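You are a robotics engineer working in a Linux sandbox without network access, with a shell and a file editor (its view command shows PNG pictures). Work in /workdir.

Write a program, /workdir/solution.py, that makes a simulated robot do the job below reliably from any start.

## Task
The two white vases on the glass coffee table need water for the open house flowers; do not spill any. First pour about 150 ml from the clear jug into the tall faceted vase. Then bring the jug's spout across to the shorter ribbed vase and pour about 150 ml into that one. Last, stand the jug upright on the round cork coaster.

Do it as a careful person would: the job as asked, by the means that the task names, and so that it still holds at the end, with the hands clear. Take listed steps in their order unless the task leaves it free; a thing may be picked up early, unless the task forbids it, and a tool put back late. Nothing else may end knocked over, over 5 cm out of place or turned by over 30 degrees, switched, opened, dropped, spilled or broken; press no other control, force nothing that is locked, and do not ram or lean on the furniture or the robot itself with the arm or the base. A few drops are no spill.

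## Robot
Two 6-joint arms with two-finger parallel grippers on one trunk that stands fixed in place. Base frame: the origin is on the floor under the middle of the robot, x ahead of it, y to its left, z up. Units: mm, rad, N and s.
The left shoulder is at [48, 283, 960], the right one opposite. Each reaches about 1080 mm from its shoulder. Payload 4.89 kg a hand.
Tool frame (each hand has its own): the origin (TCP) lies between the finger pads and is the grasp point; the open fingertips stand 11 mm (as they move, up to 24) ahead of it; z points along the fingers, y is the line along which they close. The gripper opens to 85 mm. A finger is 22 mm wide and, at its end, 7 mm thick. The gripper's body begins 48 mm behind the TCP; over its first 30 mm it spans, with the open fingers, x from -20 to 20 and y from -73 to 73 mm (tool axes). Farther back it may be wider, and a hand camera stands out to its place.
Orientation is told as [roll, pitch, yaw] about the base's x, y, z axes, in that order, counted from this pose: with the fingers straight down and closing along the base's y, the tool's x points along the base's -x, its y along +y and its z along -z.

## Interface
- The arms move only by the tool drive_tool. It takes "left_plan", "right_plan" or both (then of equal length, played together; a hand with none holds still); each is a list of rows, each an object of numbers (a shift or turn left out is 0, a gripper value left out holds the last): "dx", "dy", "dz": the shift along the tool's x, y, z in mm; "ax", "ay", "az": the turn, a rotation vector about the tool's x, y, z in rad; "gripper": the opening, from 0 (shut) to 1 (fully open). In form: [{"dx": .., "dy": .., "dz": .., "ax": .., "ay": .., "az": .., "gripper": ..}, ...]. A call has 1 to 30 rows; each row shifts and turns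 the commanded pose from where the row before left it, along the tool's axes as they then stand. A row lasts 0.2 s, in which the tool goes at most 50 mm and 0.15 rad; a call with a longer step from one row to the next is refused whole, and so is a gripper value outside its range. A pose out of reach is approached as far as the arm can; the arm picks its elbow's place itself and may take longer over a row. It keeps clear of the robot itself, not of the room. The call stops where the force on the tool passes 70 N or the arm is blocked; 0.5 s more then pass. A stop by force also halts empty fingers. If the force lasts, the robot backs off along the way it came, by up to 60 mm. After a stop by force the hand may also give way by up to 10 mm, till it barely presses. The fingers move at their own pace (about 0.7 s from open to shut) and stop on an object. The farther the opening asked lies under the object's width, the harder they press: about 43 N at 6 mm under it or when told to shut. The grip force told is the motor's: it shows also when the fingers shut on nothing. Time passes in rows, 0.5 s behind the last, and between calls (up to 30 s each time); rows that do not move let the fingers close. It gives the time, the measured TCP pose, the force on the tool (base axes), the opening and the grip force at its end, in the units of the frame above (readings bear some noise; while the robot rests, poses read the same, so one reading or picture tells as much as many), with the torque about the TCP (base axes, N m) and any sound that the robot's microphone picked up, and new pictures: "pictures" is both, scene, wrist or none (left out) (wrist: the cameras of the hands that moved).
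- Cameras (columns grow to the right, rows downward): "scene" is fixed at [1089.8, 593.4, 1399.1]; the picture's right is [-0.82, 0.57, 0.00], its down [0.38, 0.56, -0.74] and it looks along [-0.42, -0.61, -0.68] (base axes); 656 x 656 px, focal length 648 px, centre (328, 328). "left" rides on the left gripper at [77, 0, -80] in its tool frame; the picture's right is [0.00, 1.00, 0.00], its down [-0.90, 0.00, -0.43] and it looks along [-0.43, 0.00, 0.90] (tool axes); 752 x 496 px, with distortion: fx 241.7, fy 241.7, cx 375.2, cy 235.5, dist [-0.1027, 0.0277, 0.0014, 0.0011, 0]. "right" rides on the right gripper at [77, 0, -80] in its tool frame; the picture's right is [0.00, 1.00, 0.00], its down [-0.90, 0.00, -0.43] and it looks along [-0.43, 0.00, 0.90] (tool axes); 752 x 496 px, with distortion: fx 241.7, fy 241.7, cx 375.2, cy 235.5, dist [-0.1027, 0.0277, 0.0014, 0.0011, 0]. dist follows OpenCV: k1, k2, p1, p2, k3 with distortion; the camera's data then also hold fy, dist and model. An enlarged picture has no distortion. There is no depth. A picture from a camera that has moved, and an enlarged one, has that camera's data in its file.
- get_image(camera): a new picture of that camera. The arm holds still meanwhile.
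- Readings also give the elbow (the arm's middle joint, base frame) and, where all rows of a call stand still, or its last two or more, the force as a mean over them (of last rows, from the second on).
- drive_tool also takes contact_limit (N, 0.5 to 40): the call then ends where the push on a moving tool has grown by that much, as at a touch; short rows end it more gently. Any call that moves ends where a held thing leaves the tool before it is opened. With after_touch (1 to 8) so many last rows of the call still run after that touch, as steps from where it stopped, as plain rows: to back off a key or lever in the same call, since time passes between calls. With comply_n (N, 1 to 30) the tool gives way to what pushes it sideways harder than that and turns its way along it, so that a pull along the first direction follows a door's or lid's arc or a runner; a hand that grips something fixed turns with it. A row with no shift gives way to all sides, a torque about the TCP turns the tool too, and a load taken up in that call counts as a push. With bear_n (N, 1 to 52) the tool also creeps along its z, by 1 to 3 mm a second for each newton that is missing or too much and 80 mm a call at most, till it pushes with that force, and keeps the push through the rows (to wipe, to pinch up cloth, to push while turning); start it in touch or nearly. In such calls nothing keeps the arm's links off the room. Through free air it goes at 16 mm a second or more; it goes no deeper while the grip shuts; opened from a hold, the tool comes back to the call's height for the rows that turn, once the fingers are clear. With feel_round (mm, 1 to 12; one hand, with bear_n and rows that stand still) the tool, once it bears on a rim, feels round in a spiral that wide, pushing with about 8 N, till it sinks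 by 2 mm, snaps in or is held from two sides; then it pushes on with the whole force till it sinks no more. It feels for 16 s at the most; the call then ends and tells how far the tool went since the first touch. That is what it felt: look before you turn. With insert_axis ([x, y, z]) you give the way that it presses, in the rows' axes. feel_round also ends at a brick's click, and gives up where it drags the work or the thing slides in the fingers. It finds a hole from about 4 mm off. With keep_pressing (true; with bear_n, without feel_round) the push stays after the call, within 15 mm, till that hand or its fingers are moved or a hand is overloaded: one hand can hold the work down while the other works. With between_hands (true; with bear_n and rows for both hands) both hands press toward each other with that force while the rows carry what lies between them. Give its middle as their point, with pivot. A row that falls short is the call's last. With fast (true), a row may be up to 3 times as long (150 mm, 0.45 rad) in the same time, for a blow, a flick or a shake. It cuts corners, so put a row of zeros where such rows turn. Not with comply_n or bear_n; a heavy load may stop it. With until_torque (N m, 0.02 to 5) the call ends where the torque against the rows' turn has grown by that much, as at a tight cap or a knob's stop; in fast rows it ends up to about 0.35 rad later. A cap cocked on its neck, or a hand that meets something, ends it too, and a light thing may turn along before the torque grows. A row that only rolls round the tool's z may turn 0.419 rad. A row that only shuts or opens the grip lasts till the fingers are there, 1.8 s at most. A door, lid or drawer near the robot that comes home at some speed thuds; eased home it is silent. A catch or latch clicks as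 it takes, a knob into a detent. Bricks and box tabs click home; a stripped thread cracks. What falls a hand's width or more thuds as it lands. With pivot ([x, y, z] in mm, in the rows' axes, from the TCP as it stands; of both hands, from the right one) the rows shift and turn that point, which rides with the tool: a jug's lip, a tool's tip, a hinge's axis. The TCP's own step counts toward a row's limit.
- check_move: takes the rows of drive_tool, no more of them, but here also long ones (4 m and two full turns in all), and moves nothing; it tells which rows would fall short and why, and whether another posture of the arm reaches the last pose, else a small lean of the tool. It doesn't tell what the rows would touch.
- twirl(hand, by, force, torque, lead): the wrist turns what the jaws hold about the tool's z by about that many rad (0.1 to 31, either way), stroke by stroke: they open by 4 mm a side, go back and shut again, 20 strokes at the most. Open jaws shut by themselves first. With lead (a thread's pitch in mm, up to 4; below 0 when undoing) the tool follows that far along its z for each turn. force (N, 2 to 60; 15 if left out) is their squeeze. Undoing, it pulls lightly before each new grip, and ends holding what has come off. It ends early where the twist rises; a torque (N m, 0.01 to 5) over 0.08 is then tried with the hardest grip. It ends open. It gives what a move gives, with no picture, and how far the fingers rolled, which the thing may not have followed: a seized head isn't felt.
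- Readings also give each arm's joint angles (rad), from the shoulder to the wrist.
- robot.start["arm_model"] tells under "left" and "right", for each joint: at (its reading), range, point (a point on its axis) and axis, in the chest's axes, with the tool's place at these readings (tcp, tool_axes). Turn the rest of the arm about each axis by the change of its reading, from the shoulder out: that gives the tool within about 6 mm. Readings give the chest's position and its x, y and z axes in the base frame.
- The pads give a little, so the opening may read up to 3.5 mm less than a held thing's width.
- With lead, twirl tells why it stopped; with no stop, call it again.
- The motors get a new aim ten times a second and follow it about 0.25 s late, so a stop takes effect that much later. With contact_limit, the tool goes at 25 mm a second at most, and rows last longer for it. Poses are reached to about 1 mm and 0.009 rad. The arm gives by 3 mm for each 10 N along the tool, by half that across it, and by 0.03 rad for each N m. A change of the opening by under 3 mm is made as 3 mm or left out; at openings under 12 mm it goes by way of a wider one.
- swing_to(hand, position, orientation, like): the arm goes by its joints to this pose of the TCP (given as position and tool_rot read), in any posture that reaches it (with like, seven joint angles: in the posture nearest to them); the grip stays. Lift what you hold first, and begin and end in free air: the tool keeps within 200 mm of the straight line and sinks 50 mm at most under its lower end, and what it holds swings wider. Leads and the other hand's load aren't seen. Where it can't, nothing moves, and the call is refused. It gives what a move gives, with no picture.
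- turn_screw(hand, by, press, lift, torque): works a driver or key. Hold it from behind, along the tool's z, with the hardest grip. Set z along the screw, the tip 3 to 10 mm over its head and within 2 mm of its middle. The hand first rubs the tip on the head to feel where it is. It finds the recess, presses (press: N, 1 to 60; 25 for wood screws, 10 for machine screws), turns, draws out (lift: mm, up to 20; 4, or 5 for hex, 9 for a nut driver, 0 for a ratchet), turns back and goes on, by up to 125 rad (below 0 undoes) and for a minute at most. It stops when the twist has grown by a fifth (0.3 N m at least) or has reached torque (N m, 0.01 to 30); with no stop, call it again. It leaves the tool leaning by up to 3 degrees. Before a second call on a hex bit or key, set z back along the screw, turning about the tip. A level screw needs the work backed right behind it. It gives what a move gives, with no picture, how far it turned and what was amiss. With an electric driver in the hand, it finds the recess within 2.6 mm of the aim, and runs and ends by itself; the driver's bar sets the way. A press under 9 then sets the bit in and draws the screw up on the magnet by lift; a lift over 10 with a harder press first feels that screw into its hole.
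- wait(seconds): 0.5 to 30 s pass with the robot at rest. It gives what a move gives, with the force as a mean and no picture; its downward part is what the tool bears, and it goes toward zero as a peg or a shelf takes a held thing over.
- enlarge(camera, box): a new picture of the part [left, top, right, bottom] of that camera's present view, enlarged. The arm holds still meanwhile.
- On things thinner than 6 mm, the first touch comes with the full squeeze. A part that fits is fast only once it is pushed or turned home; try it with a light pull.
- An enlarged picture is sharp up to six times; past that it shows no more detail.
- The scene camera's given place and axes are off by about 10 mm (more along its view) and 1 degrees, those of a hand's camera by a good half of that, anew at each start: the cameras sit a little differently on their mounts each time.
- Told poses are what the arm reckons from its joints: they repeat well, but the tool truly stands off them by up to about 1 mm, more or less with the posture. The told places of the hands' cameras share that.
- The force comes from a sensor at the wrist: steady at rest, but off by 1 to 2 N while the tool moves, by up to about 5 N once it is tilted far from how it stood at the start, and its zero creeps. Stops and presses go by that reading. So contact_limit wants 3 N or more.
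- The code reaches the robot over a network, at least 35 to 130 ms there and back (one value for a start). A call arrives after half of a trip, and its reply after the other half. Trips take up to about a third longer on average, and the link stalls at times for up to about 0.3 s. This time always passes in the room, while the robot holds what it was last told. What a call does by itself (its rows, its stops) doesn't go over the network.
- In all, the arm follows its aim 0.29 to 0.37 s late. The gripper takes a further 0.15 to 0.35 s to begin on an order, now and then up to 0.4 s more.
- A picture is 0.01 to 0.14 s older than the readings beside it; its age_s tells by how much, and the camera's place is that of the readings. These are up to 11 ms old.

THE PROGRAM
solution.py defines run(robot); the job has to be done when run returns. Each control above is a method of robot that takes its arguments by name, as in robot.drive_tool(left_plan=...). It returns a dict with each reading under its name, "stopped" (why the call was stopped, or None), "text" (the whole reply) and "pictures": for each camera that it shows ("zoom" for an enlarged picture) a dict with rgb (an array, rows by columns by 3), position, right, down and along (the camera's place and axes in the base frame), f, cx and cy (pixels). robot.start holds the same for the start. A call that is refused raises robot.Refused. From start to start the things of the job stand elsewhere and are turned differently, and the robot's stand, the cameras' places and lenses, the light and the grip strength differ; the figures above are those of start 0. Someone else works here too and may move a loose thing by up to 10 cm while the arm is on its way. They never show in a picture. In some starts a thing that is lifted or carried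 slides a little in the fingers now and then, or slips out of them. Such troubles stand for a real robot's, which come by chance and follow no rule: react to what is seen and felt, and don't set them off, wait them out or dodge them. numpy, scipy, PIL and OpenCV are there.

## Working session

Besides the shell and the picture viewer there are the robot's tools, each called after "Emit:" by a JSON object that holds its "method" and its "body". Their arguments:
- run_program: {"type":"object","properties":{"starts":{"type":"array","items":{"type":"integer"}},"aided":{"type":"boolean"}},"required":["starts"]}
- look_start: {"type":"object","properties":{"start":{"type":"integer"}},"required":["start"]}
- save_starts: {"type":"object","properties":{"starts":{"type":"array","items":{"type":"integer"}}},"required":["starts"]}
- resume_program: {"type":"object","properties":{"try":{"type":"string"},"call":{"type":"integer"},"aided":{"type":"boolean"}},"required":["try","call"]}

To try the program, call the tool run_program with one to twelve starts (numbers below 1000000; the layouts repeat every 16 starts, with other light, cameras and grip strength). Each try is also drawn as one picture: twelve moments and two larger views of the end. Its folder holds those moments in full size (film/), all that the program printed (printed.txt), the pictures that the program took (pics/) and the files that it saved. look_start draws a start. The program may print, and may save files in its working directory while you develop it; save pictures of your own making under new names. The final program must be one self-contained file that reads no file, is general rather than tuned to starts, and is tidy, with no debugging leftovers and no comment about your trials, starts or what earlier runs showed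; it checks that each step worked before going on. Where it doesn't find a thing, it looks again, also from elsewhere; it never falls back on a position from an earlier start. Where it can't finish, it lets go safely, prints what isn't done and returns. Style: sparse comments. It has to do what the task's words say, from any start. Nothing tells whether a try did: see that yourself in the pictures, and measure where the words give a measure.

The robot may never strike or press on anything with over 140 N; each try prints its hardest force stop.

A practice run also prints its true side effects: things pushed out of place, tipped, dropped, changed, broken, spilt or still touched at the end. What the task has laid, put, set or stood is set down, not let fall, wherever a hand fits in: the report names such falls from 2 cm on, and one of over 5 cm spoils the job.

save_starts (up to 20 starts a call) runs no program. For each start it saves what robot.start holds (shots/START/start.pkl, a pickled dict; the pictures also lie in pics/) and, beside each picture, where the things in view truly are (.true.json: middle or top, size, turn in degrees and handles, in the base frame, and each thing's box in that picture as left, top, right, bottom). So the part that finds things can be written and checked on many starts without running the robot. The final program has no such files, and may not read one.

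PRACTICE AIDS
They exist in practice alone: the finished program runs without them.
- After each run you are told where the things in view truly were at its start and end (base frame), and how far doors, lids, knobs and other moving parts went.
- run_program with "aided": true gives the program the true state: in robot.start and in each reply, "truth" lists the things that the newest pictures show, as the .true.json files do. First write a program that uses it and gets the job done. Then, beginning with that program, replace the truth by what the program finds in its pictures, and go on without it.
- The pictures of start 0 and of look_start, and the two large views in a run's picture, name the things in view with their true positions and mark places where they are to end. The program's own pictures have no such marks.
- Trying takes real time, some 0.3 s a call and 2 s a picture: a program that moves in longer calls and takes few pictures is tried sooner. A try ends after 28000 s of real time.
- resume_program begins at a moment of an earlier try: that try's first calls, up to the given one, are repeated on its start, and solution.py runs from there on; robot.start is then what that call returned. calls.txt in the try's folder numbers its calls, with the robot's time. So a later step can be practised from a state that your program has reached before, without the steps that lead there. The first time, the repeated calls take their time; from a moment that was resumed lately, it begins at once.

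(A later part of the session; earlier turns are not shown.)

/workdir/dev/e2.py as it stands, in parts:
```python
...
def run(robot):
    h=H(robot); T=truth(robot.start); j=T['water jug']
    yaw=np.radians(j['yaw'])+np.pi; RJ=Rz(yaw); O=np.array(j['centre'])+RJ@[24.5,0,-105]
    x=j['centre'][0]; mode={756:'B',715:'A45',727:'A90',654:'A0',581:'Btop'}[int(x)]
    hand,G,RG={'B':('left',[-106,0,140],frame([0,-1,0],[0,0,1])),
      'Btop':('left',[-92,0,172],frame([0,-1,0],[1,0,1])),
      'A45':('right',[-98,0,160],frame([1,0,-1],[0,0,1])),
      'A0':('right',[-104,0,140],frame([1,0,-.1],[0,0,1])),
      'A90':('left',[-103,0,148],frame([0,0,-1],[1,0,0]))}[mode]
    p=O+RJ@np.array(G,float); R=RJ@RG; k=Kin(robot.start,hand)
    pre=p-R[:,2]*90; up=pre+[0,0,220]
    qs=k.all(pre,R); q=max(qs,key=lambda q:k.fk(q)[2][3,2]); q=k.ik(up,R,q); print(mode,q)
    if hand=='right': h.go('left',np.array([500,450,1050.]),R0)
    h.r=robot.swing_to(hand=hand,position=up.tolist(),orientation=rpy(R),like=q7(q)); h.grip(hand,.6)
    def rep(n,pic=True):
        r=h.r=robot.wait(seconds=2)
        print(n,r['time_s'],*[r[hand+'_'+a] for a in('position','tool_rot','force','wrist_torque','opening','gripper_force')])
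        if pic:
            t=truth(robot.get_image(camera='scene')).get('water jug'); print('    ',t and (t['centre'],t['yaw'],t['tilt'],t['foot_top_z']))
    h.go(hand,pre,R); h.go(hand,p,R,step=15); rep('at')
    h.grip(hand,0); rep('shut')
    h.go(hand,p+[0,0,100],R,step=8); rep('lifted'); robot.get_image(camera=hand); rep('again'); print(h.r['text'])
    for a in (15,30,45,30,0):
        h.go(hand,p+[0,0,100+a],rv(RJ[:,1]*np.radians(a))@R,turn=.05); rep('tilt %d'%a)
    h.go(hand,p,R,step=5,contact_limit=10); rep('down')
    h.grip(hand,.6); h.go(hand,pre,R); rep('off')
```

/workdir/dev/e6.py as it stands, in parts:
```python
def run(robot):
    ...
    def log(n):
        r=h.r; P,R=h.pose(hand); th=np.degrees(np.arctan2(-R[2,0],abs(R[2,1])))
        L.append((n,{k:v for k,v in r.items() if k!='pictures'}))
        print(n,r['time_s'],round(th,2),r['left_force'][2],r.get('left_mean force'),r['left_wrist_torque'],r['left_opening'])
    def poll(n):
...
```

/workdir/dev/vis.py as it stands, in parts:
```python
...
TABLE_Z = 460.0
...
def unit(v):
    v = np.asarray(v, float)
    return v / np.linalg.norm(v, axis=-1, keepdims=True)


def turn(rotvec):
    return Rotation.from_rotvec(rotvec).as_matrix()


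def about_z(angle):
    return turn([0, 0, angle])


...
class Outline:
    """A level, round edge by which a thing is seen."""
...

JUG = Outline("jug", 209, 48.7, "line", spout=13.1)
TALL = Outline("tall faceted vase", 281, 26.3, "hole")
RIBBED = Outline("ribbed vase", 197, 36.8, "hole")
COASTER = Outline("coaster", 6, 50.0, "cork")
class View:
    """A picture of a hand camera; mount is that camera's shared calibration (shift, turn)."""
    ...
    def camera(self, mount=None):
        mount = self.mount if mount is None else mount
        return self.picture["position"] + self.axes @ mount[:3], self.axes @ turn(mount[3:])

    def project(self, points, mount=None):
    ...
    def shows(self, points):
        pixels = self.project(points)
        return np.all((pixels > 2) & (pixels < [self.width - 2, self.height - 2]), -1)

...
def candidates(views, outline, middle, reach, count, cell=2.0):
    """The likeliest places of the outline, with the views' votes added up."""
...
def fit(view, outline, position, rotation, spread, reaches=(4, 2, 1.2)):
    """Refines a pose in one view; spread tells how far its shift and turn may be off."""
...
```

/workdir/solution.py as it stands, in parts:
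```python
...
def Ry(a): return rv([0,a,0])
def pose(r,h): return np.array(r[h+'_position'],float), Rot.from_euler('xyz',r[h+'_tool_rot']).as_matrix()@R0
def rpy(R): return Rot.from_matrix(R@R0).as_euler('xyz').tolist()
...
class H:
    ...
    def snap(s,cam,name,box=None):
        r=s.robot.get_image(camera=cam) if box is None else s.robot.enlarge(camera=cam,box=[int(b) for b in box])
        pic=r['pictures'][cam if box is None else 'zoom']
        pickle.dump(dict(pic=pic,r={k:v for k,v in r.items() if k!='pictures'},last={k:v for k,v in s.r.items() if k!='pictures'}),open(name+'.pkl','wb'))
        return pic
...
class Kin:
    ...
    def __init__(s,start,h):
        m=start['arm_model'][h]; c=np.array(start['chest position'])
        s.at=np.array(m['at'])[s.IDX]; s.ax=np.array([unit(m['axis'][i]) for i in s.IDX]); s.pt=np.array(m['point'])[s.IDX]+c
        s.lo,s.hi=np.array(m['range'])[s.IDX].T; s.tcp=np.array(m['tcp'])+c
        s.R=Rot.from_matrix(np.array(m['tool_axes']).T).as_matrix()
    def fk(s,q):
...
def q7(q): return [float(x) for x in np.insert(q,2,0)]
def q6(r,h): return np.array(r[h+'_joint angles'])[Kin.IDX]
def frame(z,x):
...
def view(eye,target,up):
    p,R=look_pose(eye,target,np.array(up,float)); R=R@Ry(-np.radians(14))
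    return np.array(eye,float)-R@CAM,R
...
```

```bash
cd /workdir && sed -i 's/Outline("jug", 209, 48.7,/Outline("jug", 209, 48.8,/; s/281, 26.3,/281, 26.1,/; s/197, 36.8,/197, 36.6,/' dev/vis.py && cat >> dev/vis.py <<'E'


def calibrate(found, mounts):
    """Fits the cameras' mounts, in place, to all sightings of the standing things."""
    spread = np.array([4, 4, 4, 0.007, 0.007, 0.007])
    first = len(mounts) * 6

    def misses(x):
        trial = {id(mount): x[6 * i:6 * i + 6] * spread for i, mount in enumerate(mounts)}
        shifts = x[first:].reshape(-1, 4)
        out = [x[:first], shifts[:, 2], 0.01 * shifts[:, 3]]
        for shift, (outline, looks) in zip(shifts, found.items()):
            position = np.r_[looks[0][0][:2], outline.z] + shift[:3]
            rotation = about_z(heading_of(looks[0][1]) + 0.02 * shift[3])
            out += [0.25 * s.misses(position, rotation, trial[id(s.view.mount)]) for _, _, s in looks]
        return np.concatenate(out)

    result = least_squares(misses, np.zeros(first + 4 * len(found)))
    for i, mount in enumerate(mounts):
        mount[:] = result.x[6 * i:6 * i + 6] * spread
    return 4 * np.median(np.abs(result.fun))


def heading_of(rotation):
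    return np.arctan2(rotation[1, 0], rotation[0, 0])
E
cat > dev/arm.py <<'E'


class Trouble(Exception):
    """A step of the job could not be done."""


FINGERS_DOWN = np.diag([-1.0, 1.0, -1.0])
CAMERA_AT = np.array([77.0, 0.0, -80.0])
CLEAR_VIEW = np.radians(11.5)  # from the tool's z to the middle of what the fingers leave free


def axes(z, x):
    z = unit(z)
    x = unit(x - z * np.dot(z, x))
    return np.c_[x, np.cross(z, x), z]


def camera_pose(eye, target, top):
    """The tool pose that puts its camera at eye, looking at target, with top up in the picture."""
    rotation = axes(np.subtract(target, eye), np.array(top, float)) @ turn([0, CLEAR_VIEW, 0])
    return eye - rotation @ CAMERA_AT, rotation


def between(a, b):
    """The straight way between two poses, as a function of the share gone."""
    rotvec = Rotation.from_matrix(a[1].T @ b[1]).as_rotvec()
    return lambda s: (a[0] + s * (b[0] - a[0]), a[1] @ turn(s * rotvec))


def step_between(a, b):
    return a[1].T @ (b[0] - a[0]), Rotation.from_matrix(a[1].T @ b[1]).as_rotvec()


def as_row(shift, rotvec):
    return dict(zip(("dx", "dy", "dz", "ax", "ay", "az"), map(float, [*shift, *rotvec])))


class Arm:
    JOINTS = [0, 1, 3, 4, 5, 6]

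    def __init__(self, robot, side):
        self.robot, self.side, self.state = robot, side, robot.start
        self.mount = np.zeros(6)
        model, chest = robot.start["arm_model"][side], np.array(robot.start["chest position"])
        self.zero = np.array(model["at"])[self.JOINTS]
        self.joint_axes = unit(np.array(model["axis"])[self.JOINTS])
        self.joint_points = np.array(model["point"])[self.JOINTS] + chest
        self.low, self.high = np.array(model["range"])[self.JOINTS].T
        self.tcp = np.array(model["tcp"]) + chest
        self.tool = Rotation.from_matrix(np.array(model["tool_axes"]).T).as_matrix()

    def reading(self, name):
        return np.array(self.state[f"{self.side}_{name}"], float)

    @property
    def pose(self):
        return self.reading("position"), Rotation.from_euler("xyz", self.reading("tool_rot")).as_matrix() @ FINGERS_DOWN

    @property
    def joints(self):
        return self.reading("joint angles")[self.JOINTS]

    def forward(self, joints):
        turns = turn(self.joint_axes * (joints - self.zero)[:, None])
        rotation, shift, points, directions = np.eye(3), np.zeros(3), [], []
        for point, axis, own in zip(self.joint_points, self.joint_axes, turns):
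            points.append(rotation @ point + shift)
            directions.append(rotation @ axis)
            shift, rotation = shift + rotation @ (point - own @ point), rotation @ own
        return rotation @ self.tcp + shift, rotation @ self.tool, np.array(points), np.array(directions)

    def solve(self, pose, joints):
        """Joint angles near the given ones that reach the pose with some reserve, or None."""
        for _ in range(40):
            position, rotation, points, directions = self.forward(joints)
            error = np.r_[(pose[0] - position) / 300, Rotation.from_matrix(pose[1] @ rotation.T).as_rotvec()]
            if np.abs(error).max() < 1e-3:
                return joints if joints[2] > 0.25 and abs(np.sin(joints[4])) > 0.2 else None
            jacobian = np.c_[np.cross(directions, position - points) / 300, directions].T
            change = jacobian.T @ np.linalg.solve(jacobian @ jacobian.T + 1e-4 * np.eye(6), error)
            joints = np.clip(joints + change * min(1, 0.4 / np.abs(change).max()), self.low + 0.05, self.high - 0.05)
        return None

    def reaches(self, poses, joints=None):
        joints = self.joints if joints is None else joints
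        for pose in poses:
            joints = self.solve(pose, joints)
            if joints is None:
                return False
        return True

    def drive(self, rows, **options):
        self.state = self.robot.drive_tool(**{f"{self.side}_plan": rows}, **options)
        return self.state["stopped"]

    def follow(self, way, step=35.0, angle=0.12, contact_limit=None):
        """Goes along a way, easing in and out. Returns False where a touch ended it."""
        poses = [way(s) for s in np.linspace(0, 1, 21)]
        sizes = [np.linalg.norm(step_between(a, b), axis=1) / [step, angle] for a, b in zip(poses, poses[1:])]
        count = int(np.ceil(1.6 * 20 * np.max(sizes))) + 1
        legs = int(np.ceil(count / 29))
        eased = (1 - np.cos(np.linspace(0, np.pi, int(np.ceil(count / legs)) + 1)[1:])) / 2
        options = {"contact_limit": contact_limit} if contact_limit else {}
        for leg in range(legs):
            poses = [self.pose] + [way((leg + s) / legs) for s in eased]
            stopped = self.drive([as_row(*step_between(a, b)) for a, b in zip(poses, poses[1:])], **options)
            if stopped and contact_limit:
                return False
            shift, rotvec = step_between(self.pose, poses[-1])
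            if stopped or np.linalg.norm(shift) > 15 or np.linalg.norm(rotvec) > 0.1:
                raise Trouble(f"the {self.side} arm did not get to its pose ({stopped or 'out of reach'})")
        return True

    def move(self, pose, **options):
        return self.follow(between(self.pose, pose), **options)

    def shift(self, by, **options):
        position, rotation = self.pose
        return self.move((position + by, rotation), **options)

    def swing(self, pose, joints):
        angles = Rotation.from_matrix(pose[1] @ FINGERS_DOWN).as_euler("xyz")
        self.state = self.robot.swing_to(hand=self.side, position=pose[0].tolist(), orientation=angles.tolist(),
                                         like=np.insert(joints, 2, 0).tolist())
        if self.state["stopped"]:
            raise Trouble(f"the {self.side} arm was stopped ({self.state['stopped']})")

    def grip(self, opening):
        self.drive([{"gripper": opening / 85}])
        return float(self.reading("opening"))

    def load(self, seconds=0.5):
        """The downward force on the resting tool, in N."""
        self.state = self.robot.wait(seconds=seconds)
        return -self.reading("mean force")[2]

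    def picture(self):
        return View(self.robot.get_image(camera=self.side)["pictures"][self.side], self.mount)

    def enlarged(self, wide, middle, size):
        """An enlargement of what wide shows of a box round middle, or None where it is out of view."""
        corners = wide.project(middle + np.array(list(product((-1, 1), repeat=3))) * size)
        limit = [wide.width, wide.height]
        low, high = np.clip(corners.min(0), 0, limit), np.clip(corners.max(0), 0, limit)
        if not wide.shows(middle) or np.min(high - low) < 12:
            return None
        reply = self.robot.enlarge(camera=self.side, box=[int(v) for v in (*low, *high)])
        return View(reply["pictures"]["zoom"], self.mount)
E
cat > dev/e8.py <<'E'

import pickle,builtins
np.set_printoptions(precision=2,suppress=True,linewidth=170)
def print(*a):
    with open('log.txt','a') as f: builtins.print(*a,file=f)
def run(robot):
    L,W=Arm(robot,'left'),Arm(robot,'right'); pics=[]
    def jug():
        j=[t for t in robot.get_image(camera='scene')['truth'] if t['name']=='water jug'][0]
        RJ=about_z(np.radians(j['yaw'])+np.pi); return np.array(j['centre'])+RJ@[24.5,0,-105],RJ
    RG=axes([0,-1,0],np.array([-1.,0,0])); O,RJ=jug()
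    up=(O+RJ@[-71,82,380],RJ@RG); q=L.solve(up,np.array([.3,.7,2,1.3,-1.9,-1.5])); L.swing(up,q); L.grip(25)
    eye=O+[40,-300,650]; W.move(camera_pose(eye,O+[0,0,330],[0,-1,0])); wide=W.picture()
    def inhand(G,tag):
        p,R=L.pose; Rj=R@RG.T; c=p+Rj@(np.array([0,0,209])-G); v=W.enlarged(wide,c-[0,0,80],[70,70,120])
        c0=candidates([v],Outline('',c[2]-TABLE_Z,48.8,'line'),c,(90,90),1,1.5)[0]
        P,Q,s,ql=fit(v,JUG,c0,Rj,[8,8,8,.05,.05,.05],(6,4,2,1.2)); pics.append((tag,v.picture,P,Q))
        return Rj.T@(P-c),np.degrees(Rotation.from_matrix(Rj.T@Q).as_rotvec()),round(ql,2)
    for G in [(-71,-8,128),(-71,-4,128),(-71,-13,128),(-75,-8,128),(-68,-8,126),(-71,-18,128)]:
        G=np.array(G,float); O,RJ=jug(); R=RJ@RG; p=O+RJ@G; pre=p-70*R[:,2]
        L.move((pre,R)); ok=L.move((p,R),step=10,contact_limit=5); f0=L.load(); F0=L.reading('mean force')
        o=L.grip(85); L.load(); print(G,ok,'open',o,L.reading('mean force')-F0)
        L.move((p+[0,0,30],R),step=4); L.move((p+[0,0,200],R),step=20); print('   ',round(L.load()-f0,2),L.reading('opening'),*inhand(G,'up'))
        for k in range(2):
            L.move((p+[0,0,200],turn(RJ[:,1]*1.0)@R),angle=.07); L.load(2); o=L.reading('opening'); L.move((p+[0,0,200],R),angle=.07); L.load(2)
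            print('   ',o,L.reading('opening'),*inhand(G,'back'))
        L.move((p+[0,0,15],R),step=20); L.move((p,R),step=3); L.grip(25); L.move((pre,R),step=20)
    pickle.dump(pics,open('pics.pkl','wb'))
E
(echo "from itertools import product"; cat dev/vis.py dev/arm.py dev/e8.py) > solution.py
```

```text
(no output)
```

Emit:
{"method": "run_program", "body": {"starts": [24,26], "aided": true}}

```text
start 24: the program ran to its end; ended at 397 s after 149 calls; force stops 0; side effects: none; picture: runs/010_start24/film.png
truly, at the start (base frame, mm): water jug middle [715.0, 206.0, 565.0], turned -90.0 degrees; tall faceted vase middle [1002.0, 187.0, 603.0], turned -90.0 degrees; ribbed vase middle [907.0, 76.0, 561.0], turned -90.0 degrees; coaster top [680.0, -20.0, 466.0], turned 180.0 degrees
truly, at the end (base frame, mm): water jug middle [734.0, 196.0, 565.0], turned -86.0 degrees; tall faceted vase middle [1002.0, 187.0, 603.0], turned -90.0 degrees; ribbed vase middle [907.0, 76.0, 561.0], turned -90.0 degrees; coaster top [680.0, -20.0, 466.0], turned 180.0 degrees; coaster middle [680.0, -20.0, 463.0], turned 180.0 degrees; glass coffee table middle [947.0, 165.0, 236.0], turned -90.0 degrees; grey tray middle [970.0, 100.0, 482.0], turned -123.0 degrees; boxwood sprigs middle [992.0, 446.0, 648.0], turned to 0.2 degrees (shut -10.0, open 10.0); potted boxwood middle [997.0, 445.0, 519.0], turned -90.0 degrees
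truly, parts that move: boxwood sprigs turns from -10 (shut) to 10 (open) degrees: 0 at the start, 0 to 0.2 on the way, 0.2 at the end

start 26: the program ran to its end; ended at 400 s after 149 calls; force stops 0; side effects: none; picture: runs/010_start26/film.png
truly, at the start (base frame, mm): water jug middle [581.0, 206.0, 565.0], turned -90.0 degrees; tall faceted vase middle [868.0, 187.0, 603.0], turned -90.0 degrees; ribbed vase middle [773.0, 76.0, 561.0], turned -90.0 degrees; coaster top [553.0, 22.0, 466.0], turned 99.0 degrees
truly, at the end (base frame, mm): water jug middle [599.0, 195.0, 565.0], turned -84.0 degrees; tall faceted vase middle [868.0, 187.0, 603.0], turned -90.0 degrees; ribbed vase middle [773.0, 76.0, 561.0], turned -90.0 degrees; coaster top [553.0, 22.0, 466.0], turned 99.0 degrees; coaster middle [553.0, 22.0, 463.0], turned 99.0 degrees; glass coffee table middle [813.0, 165.0, 236.0], turned -90.0 degrees; grey tray middle [836.0, 100.0, 482.0], turned -123.0 degrees; boxwood sprigs middle [858.0, 446.0, 648.0], turned to 0.2 degrees (shut -10.0, open 10.0); potted boxwood middle [863.0, 445.0, 519.0], turned -90.0 degrees
truly, parts that move: boxwood sprigs turns from -10 (shut) to 10 (open) degrees: 0 at the start, 0 to 0.2 on the way, 0.2 at the end
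```

```bash
cd /workdir; cat runs/010_*/log.txt
```

```text
[-71.  -8. 128.] True open 77.2 [-0.01  2.61 -5.39]
    13.43 77.2 [-8.2   0.84  5.99] [-1.27  0.28 -0.7 ] 0.94
    77.2 77.2 [-8.12  0.84  5.68] [-1.3   0.21 -0.77] 0.93
    77.5 77.5 [-7.93  1.04  5.6 ] [-1.31  0.27 -0.5 ] 0.92
[-71.  -4. 128.] True open 83.5 [ 0.31  2.32 -4.88]
    14.16 85.1 [-6.64  8.42  2.15] [-2.31  1.14  4.56] 0.92
    84.8 84.8 [-6.23  8.74  1.73] [-2.37  1.19  4.71] 0.91
    84.5 84.5 [-6.43  8.92  1.89] [-2.46  1.12  4.84] 0.92
[-71. -13. 128.] True open 72.3 [ 0.69  3.05 -4.52]
    13.85 72.9 [-8.79 -1.56  5.73] [-0.62 -0.02 -1.09] 0.93
    73.3 73.3 [-8.59 -2.05  5.56] [-0.72 -0.07 -0.66] 0.95
    73.3 73.3 [-8.44 -2.29  5.35] [-0.77 -0.16 -0.91] 0.93
[-75.  -8. 128.] True open 73.3 [ 0.69  2.61 -5.36]
    14.0 73.3 [-12.12   1.35   5.55] [-1.01  0.32 -2.29] 0.91
    73.3 73.3 [-12.31   0.99   5.  ] [-0.97  0.25 -2.38] 0.94
    73.3 73.3 [-12.51   0.95   5.17] [-0.93  0.27 -2.67] 0.94
[-68.  -8. 126.] True open 75.2 [-0.48 -3.11 -0.07]
    14.08 77.2 [-5.22  0.23  3.41] [-1.08  0.35 -1.2 ] 0.91
    77.2 77.5 [-5.22  0.21  3.38] [-0.91  0.34 -1.31] 0.92
    77.5 77.5 [-4.98  0.15  3.25] [-1.01  0.37 -1.25] 0.93
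[-71. -18. 128.] True open 74.2 [-0.94  1.02 -3.48]
    14.82 76.9 [-8.13 -8.24  5.69] [-1.37  0.15 -1.09] 0.93
    76.9 76.9 [-8.4  -8.71  5.76] [-1.32  0.18 -1.43] 0.93
    77.2 77.2 [-8.33 -8.71  5.64] [-1.42  0.28 -1.7 ] 0.95
[-71.  -8. 128.] True open 77.6 [ 0.48  2.6  -5.71]
    13.63 77.6 [ 9.51 -4.6  -8.87] [-1.48  0.77 -0.49] 0.88
    77.6 77.6 [ 9.82 -4.54 -8.51] [-1.65  0.73 -0.51] 0.92
    77.6 78.0 [ 9.72 -4.25 -8.24] [-1.52  0.8  -0.46] 0.9
[-71.  -4. 128.] True open 82.7 [-0.07  0.73 -4.3 ]
    13.86 85.0 [ 10.57   2.77 -11.51] [-2.2   1.37  3.24] 0.91
    84.6 84.6 [ 11.38   2.84 -11.78] [-2.39  1.44  3.58] 0.89
    84.6 84.2 [ 11.42   3.09 -11.64] [-2.43  1.52  3.57] 0.89
[-71. -13. 128.] True open 73.7 [-0.99  1.79 -5.88]
    14.04 74.1 [ 8.78 -8.27 -8.88] [-1.74  0.56 -0.68] 0.89
    74.1 74.5 [ 8.88 -8.76 -8.46] [-1.64  0.63 -0.91] 0.91
    74.5 74.5 [ 8.71 -9.09 -8.24] [-1.75  0.64 -1.07] 0.92
[-75.  -8. 128.] True open 76.4 [ 0.82  2.75 -3.96]
    13.56 76.4 [ 5.02 -5.65 -8.73] [-1.49  0.77 -1.58] 0.89
    76.4 76.4 [ 4.94 -5.73 -8.56] [-1.51  0.75 -1.35] 0.89
    76.4 76.4 [ 5.12 -5.96 -8.47] [-1.38  0.83 -1.42] 0.88
[-68.  -8. 126.] True open 77.6 [ 0.57 -0.78 -0.22]
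    13.95 79.6 [ 12.18  -6.72 -10.86] [-1.04  0.96 -0.78] 0.91
    80.0 80.0 [ 12.62  -6.71 -11.  ] [-0.99  1.01 -0.79] 0.9
    80.3 80.3 [ 12.74  -6.14 -10.99] [-1.1   1.02 -0.62] 0.9
[-71. -18. 128.] True open 77.2 [-0.73  0.7  -6.73]
    14.12 79.6 [  9.08 -13.82  -7.97] [-2.1   1.05 -0.43] 0.9
    80.0 80.0 [  9.25 -13.95  -7.55] [-2.14  1.09 -0.42] 0.91
    80.0 80.0 [  9.  -13.8  -7.4] [-2.11  1.13 -0.29] 0.89
```

```bash
cd /workdir && ls -la . dev runs && cat dev/vis.py
```

```text
.:
total 60
drwxr-xr-x  7 agent agent  4096 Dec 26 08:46 .
drwxr-xr-x 22 root  root   4096 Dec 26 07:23 ..
drwxr-xr-x  2 agent agent  4096 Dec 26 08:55 dev
-rw-r--r--  1 agent agent  1574 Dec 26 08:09 log.txt
drwxr-xr-x  2 agent agent  4096 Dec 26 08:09 pics
drwxr-xr-x 34 agent agent  4096 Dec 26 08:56 runs
drwxr-xr-x 18 agent agent  4096 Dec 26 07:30 shots
-rw-r--r--  1 agent agent 17872 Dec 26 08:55 solution.py
drwxr-xr-x  3 agent agent  4096 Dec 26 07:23 start0
-rw-r--r--  1 agent agent   650 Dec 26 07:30 tab.py

dev:
total 96
drwxr-xr-x 2 agent agent 4096 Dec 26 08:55 .
drwxr-xr-x 7 agent agent 4096 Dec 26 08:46 ..
-rw-r--r-- 1 agent agent 6777 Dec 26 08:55 arm.py
-rw-r--r-- 1 agent agent 4782 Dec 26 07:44 base.py
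-rw-r--r-- 1 agent agent 1022 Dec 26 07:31 e1.py
-rw-r--r-- 1 agent agent 1744 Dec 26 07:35 e2.py
-rw-r--r-- 1 agent agent 1874 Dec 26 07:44 e3.py
-rw-r--r-- 1 agent agent 2799 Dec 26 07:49 e4.py
-rw-r--r-- 1 agent agent  747 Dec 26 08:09 e5.py
-rw-r--r-- 1 agent agent 1004 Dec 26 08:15 e6.py
-rw-r--r-- 1 agent agent 1419 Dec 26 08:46 e7.py
-rw-r--r-- 1 agent agent 1972 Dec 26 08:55 e8.py
-rw-r--r-- 1 agent agent  379 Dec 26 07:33 mont.py
-rw-r--r-- 1 agent agent  981 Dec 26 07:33 rect.py
-rw-r--r-- 1 agent agent 2180 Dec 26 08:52 shape.py
-rw-r--r-- 1 agent agent  388 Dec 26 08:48 showD.py
-rw-r--r-- 1 agent agent 1963 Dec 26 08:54 t_ba.py
-rw-r--r-- 1 agent agent  448 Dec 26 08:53 t_loc.py
-rw-r--r-- 1 agent agent  894 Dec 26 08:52 t_search.py
-rw-r--r-- 1 agent agent 9093 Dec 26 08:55 vis.py

runs:
total 136
drwxr-xr-x 34 agent agent 4096 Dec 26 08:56 .
drwxr-xr-x  7 agent agent 4096 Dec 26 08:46 ..
drwxr-xr-x  4 agent agent 4096 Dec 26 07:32 002_start2
drwxr-xr-x  4 agent agent 4096 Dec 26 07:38 003_start1
drwxr-xr-x  4 agent agent 4096 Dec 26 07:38 003_start10
drwxr-xr-x  4 agent agent 4096 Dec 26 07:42 003_start12
drwxr-xr-x  4 agent agent 4096 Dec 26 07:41 003_start5
drwxr-xr-x  4 agent agent 4096 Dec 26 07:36 003_start8
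drwxr-xr-x  4 agent agent 4096 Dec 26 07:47 004_start1
drwxr-xr-x  4 agent agent 4096 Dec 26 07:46 004_start10
drwxr-xr-x  4 agent agent 4096 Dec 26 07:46 004_start12
drwxr-xr-x  4 agent agent 4096 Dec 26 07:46 004_start5
drwxr-xr-x  4 agent agent 4096 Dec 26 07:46 004_start8
drwxr-xr-x  4 agent agent 4096 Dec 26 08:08 005_start8
drwxr-xr-x  4 agent agent 4096 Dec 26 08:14 006_start8
drwxr-xr-x  3 agent agent 4096 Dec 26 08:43 007_start8
drwxr-xr-x  4 agent agent 4096 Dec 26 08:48 008_start16
drwxr-xr-x  4 agent agent 4096 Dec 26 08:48 008_start18
drwxr-xr-x  4 agent agent 4096 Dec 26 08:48 008_start19
drwxr-xr-x  4 agent agent 4096 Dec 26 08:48 008_start23
drwxr-xr-x  4 agent agent 4096 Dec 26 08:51 009_start17
drwxr-xr-x  4 agent agent 4096 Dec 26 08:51 009_start20
drwxr-xr-x  4 agent agent 4096 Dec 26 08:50 009_start21
drwxr-xr-x  4 agent agent 4096 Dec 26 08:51 009_start22
drwxr-xr-x  4 agent agent 4096 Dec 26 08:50 009_start24
drwxr-xr-x  4 agent agent 4096 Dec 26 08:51 009_start25
drwxr-xr-x  4 agent agent 4096 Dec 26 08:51 009_start26
drwxr-xr-x  4 agent agent 4096 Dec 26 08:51 009_start27
drwxr-xr-x  4 agent agent 4096 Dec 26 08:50 009_start28
drwxr-xr-x  4 agent agent 4096 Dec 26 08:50 009_start29
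drwxr-xr-x  4 agent agent 4096 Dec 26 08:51 009_start30
drwxr-xr-x  4 agent agent 4096 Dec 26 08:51 009_start31
drwxr-xr-x  4 agent agent 4096 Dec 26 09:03 010_start24
drwxr-xr-x  4 agent agent 4096 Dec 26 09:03 010_start26
import cv2
import numpy as np
from scipy.ndimage import gaussian_filter1d, map_coordinates
from scipy.optimize import least_squares
from scipy.spatial.transform import Rotation

TABLE_Z = 460.0
UP = np.array([0.0, 0.0, 1.0])


def unit(v):
    v = np.asarray(v, float)
    return v / np.linalg.norm(v, axis=-1, keepdims=True)


def turn(rotvec):
    return Rotation.from_rotvec(rotvec).as_matrix()


def about_z(angle):
    return turn([0, 0, angle])


def circle(radius, angles):
    return np.stack([radius * np.cos(angles), radius * np.sin(angles), 0 * angles], -1)


class Outline:
    """A level, round edge by which a thing is seen."""

    def __init__(self, name, height, radius, look, spout=0.0):
        self.name, self.z, self.radius, self.look, self.spout = name, TABLE_Z + height, radius, look, spout
        angles = np.radians(np.arange(-180, 180, 3.0))
        self.points = circle(radius + spout * np.exp(-(angles / 0.333) ** 2), angles)
        self.normals = unit(np.cross(np.roll(self.points, -1, 0) - np.roll(self.points, 1, 0), UP))


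JUG = Outline("jug", 209, 48.8, "line", spout=13.1)
TALL = Outline("tall faceted vase", 281, 26.1, "hole")
RIBBED = Outline("ribbed vase", 197, 36.6, "hole")
COASTER = Outline("coaster", 6, 50.0, "cork")


class View:
    """A picture of a hand camera; mount is that camera's shared calibration (shift, turn)."""

    def __init__(self, picture, mount):
        self.picture, self.mount = picture, mount
        self.axes = np.array([picture["right"], picture["down"], picture["along"]], float).T
        self.height, self.width = picture["rgb"].shape[:2]

    def camera(self, mount=None):
        mount = self.mount if mount is None else mount
        return self.picture["position"] + self.axes @ mount[:3], self.axes @ turn(mount[3:])

    def project(self, points, mount=None):
        eye, axes = self.camera(mount)
        local = (points - eye) @ axes
        depth = np.maximum(local[..., 2], 1.0)
        x, y = local[..., 0] / depth, local[..., 1] / depth
        pic = self.picture
        if "dist" in pic:
            k1, k2, p1, p2, k3 = pic["dist"]
            r2 = x * x + y * y
            gain = 1 + r2 * (k1 + r2 * (k2 + r2 * k3))
            x, y = (x * gain + 2 * p1 * x * y + p2 * (r2 + 2 * x * x),
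                    y * gain + 2 * p2 * x * y + p1 * (r2 + 2 * y * y))
        return np.stack([pic["cx"] + pic["f"] * x, pic["cy"] + pic.get("fy", pic["f"]) * y], -1)

    def shows(self, points):
        pixels = self.project(points)
        return np.all((pixels > 2) & (pixels < [self.width - 2, self.height - 2]), -1)

    def sample(self, look, points):
        """Log brightness at the points; for cork, a measure that falls where it is orange."""
        rgb = cv2.GaussianBlur(self.picture["rgb"].astype(np.float32), (0, 0), 0.7)
        if look == "cork":
            image = 2 * (rgb[..., 2] - rgb[..., 0]) / (rgb.sum(2) + 30)
        else:
            image = np.log(rgb.mean(2) + 10)
        pixels = self.project(points) - 0.5
        return map_coordinates(image, [pixels[..., 1], pixels[..., 0]], order=1, mode="nearest")


def ring_scores(view, outline, grid, cell):
    """How well a ring like the outline's fits at each place of a level grid."""
    image = cv2.GaussianBlur(view.sample(outline.look, grid), (0, 0), 0.7)
    slope = np.array(np.gradient(image)) * view.shows(grid)
    slope /= np.hypot(*slope) + 0.03
    half = int(outline.radius / cell) + 5
    offset = np.mgrid[-half:half + 1, -half:half + 1] * cell
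    distance = np.hypot(*offset) + 1e-6

    def band(radius):
        weight = np.exp(-((distance - radius) / cell) ** 2)
        return weight / weight.sum()

    kernel = band(outline.radius)
    if outline.look == "line":
        kernel = (band(outline.radius + 2.5) - band(outline.radius - 2.5)) / 2
    return sum(cv2.filter2D(s, -1, kernel * o / distance) for s, o in zip(slope, offset))


def candidates(views, outline, middle, reach, count, cell=2.0):
    """The likeliest places of the outline, with the views' votes added up."""
    offsets = np.mgrid[-reach[0]:reach[0]:cell, -reach[1]:reach[1]:cell]
    grid = np.stack([middle[0] + offsets[0], middle[1] + offsets[1], np.full_like(offsets[0], outline.z)], -1)
    maps = [ring_scores(view, outline, grid, cell) for view in views]
    slack = cv2.getStructuringElement(cv2.MORPH_ELLIPSE, (11, 11))
    votes = sum(cv2.dilate(m, slack) for m in maps) + 0.2 * sum(maps)
    places = []
    for _ in range(count):
        place = grid[np.unravel_index(votes.argmax(), votes.shape)]
        places.append(place)
        votes[np.linalg.norm(grid - place, axis=-1) < 30] = -9
    return places


class Sighting:
    """The edge points of an outline, traced in one view round a supposed pose."""

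    def __init__(self, view, outline, position, rotation, reach):
        self.view, self.outline = view, outline
        points = position + outline.points @ rotation.T
        normals = outline.normals @ rotation.T
        offsets = np.arange(-reach - 3, reach + 3, 0.1)
        profile = view.sample(outline.look, points[:, None] + offsets[:, None] * normals[:, None])
        if outline.look == "line":
            response = 80 * gaussian_filter1d(profile, 9, order=2)
        else:
            response = 10 * gaussian_filter1d(profile, 5, order=1)
        response[:, np.abs(offsets) > reach] = 0
        self.used = (response.max(1) > 0.02) & view.shows(points)
        found = points + offsets[response.argmax(1), None] * normals
        self.pixels = view.project(found)
        along = view.project(found + np.cross(normals, rotation[:, 2])) - self.pixels
        per_mm = view.picture["f"] / np.maximum((found - view.camera()[0]) @ view.axes[:, 2], 1.0)
        self.across = unit(along[:, ::-1] * [1, -1] + 1e-9) / per_mm[:, None]

    def misses(self, position, rotation, mount=None):
        """How far, in mm, the outline at this pose passes from each traced point."""
        pixels = self.view.project(position + self.outline.points @ rotation.T, mount)
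        return ((pixels - self.pixels) * self.across).sum(1)[self.used]

    def quality(self, position, rotation):
        return np.sum(np.abs(self.misses(position, rotation)) < 0.5) / len(self.used)


def fit(view, outline, position, rotation, spread, reaches=(4, 2, 1.2)):
    """Refines a pose in one view; spread tells how far its shift and turn may be off."""
    spread = np.array(spread, float)

    def pose(x):
        return position + (x * spread)[:3], turn((x * spread)[3:]) @ rotation

    x = np.zeros(6)
    for reach in reaches:
        sighting = Sighting(view, outline, *pose(x), reach)
        x = least_squares(lambda x: np.r_[sighting.misses(*pose(x)), 0.3 * x], x,
                          loss="cauchy", f_scale=reach / 4).x
    return *pose(x), sighting, sighting.quality(*pose(x))


def spout_heading(view, position):
    headings = np.radians(np.arange(-180, 180, 2.0))
    spout = np.linalg.norm(JUG.points, axis=1) > JUG.radius + 3
    points = JUG.points[spout] + np.array([-3, 0, 3])[:, None, None] * JUG.normals[spout]
    inner, line, outer = view.sample("line", position + np.stack([points @ about_z(h).T for h in headings], 1))
    return headings[np.clip(np.minimum(inner, outer) - line, 0, 0.5).sum(1).argmax()]


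def locate(view, outline, near, reach):
    """Position, rotation and sighting of a standing thing within reach of near, or None."""
    for position in candidates([view], outline, near, (reach + 60, reach + 60), 3, cell=1.5):
        rotation = np.eye(3)
        if outline.spout:
            position = fit(view, outline, position, rotation, [5, 5, 8, 0, 0, 0], (3, 1.5))[0]
            rotation = about_z(spout_heading(view, position))
        position, rotation, sighting, quality = fit(view, outline, position, rotation, [5, 5, 8, 0.01, 0.01, 0.05])
        if quality > 0.6 and abs(position[2] - outline.z) < 30 and np.linalg.norm(position - near) < 1.5 * reach:
            return position, rotation, sighting, quality
    return None


def calibrate(found, mounts):
    """Fits the cameras' mounts, in place, to all sightings of the standing things."""
    spread = np.array([4, 4, 4, 0.007, 0.007, 0.007])
    first = len(mounts) * 6

    def misses(x):
        trial = {id(mount): x[6 * i:6 * i + 6] * spread for i, mount in enumerate(mounts)}
        shifts = x[first:].reshape(-1, 4)
        out = [x[:first], shifts[:, 2], 0.01 * shifts[:, 3]]
        for shift, (outline, looks) in zip(shifts, found.items()):
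            position = np.r_[looks[0][0][:2], outline.z] + shift[:3]
            rotation = about_z(heading_of(looks[0][1]) + 0.02 * shift[3])
            out += [0.25 * s.misses(position, rotation, trial[id(s.view.mount)]) for _, _, s in looks]
        return np.concatenate(out)

    result = least_squares(misses, np.zeros(first + 4 * len(found)))
    for i, mount in enumerate(mounts):
        mount[:] = result.x[6 * i:6 * i + 6] * spread
    return 4 * np.median(np.abs(result.fun))


def heading_of(rotation):
    return np.arctan2(rotation[1, 0], rotation[0, 0])
```

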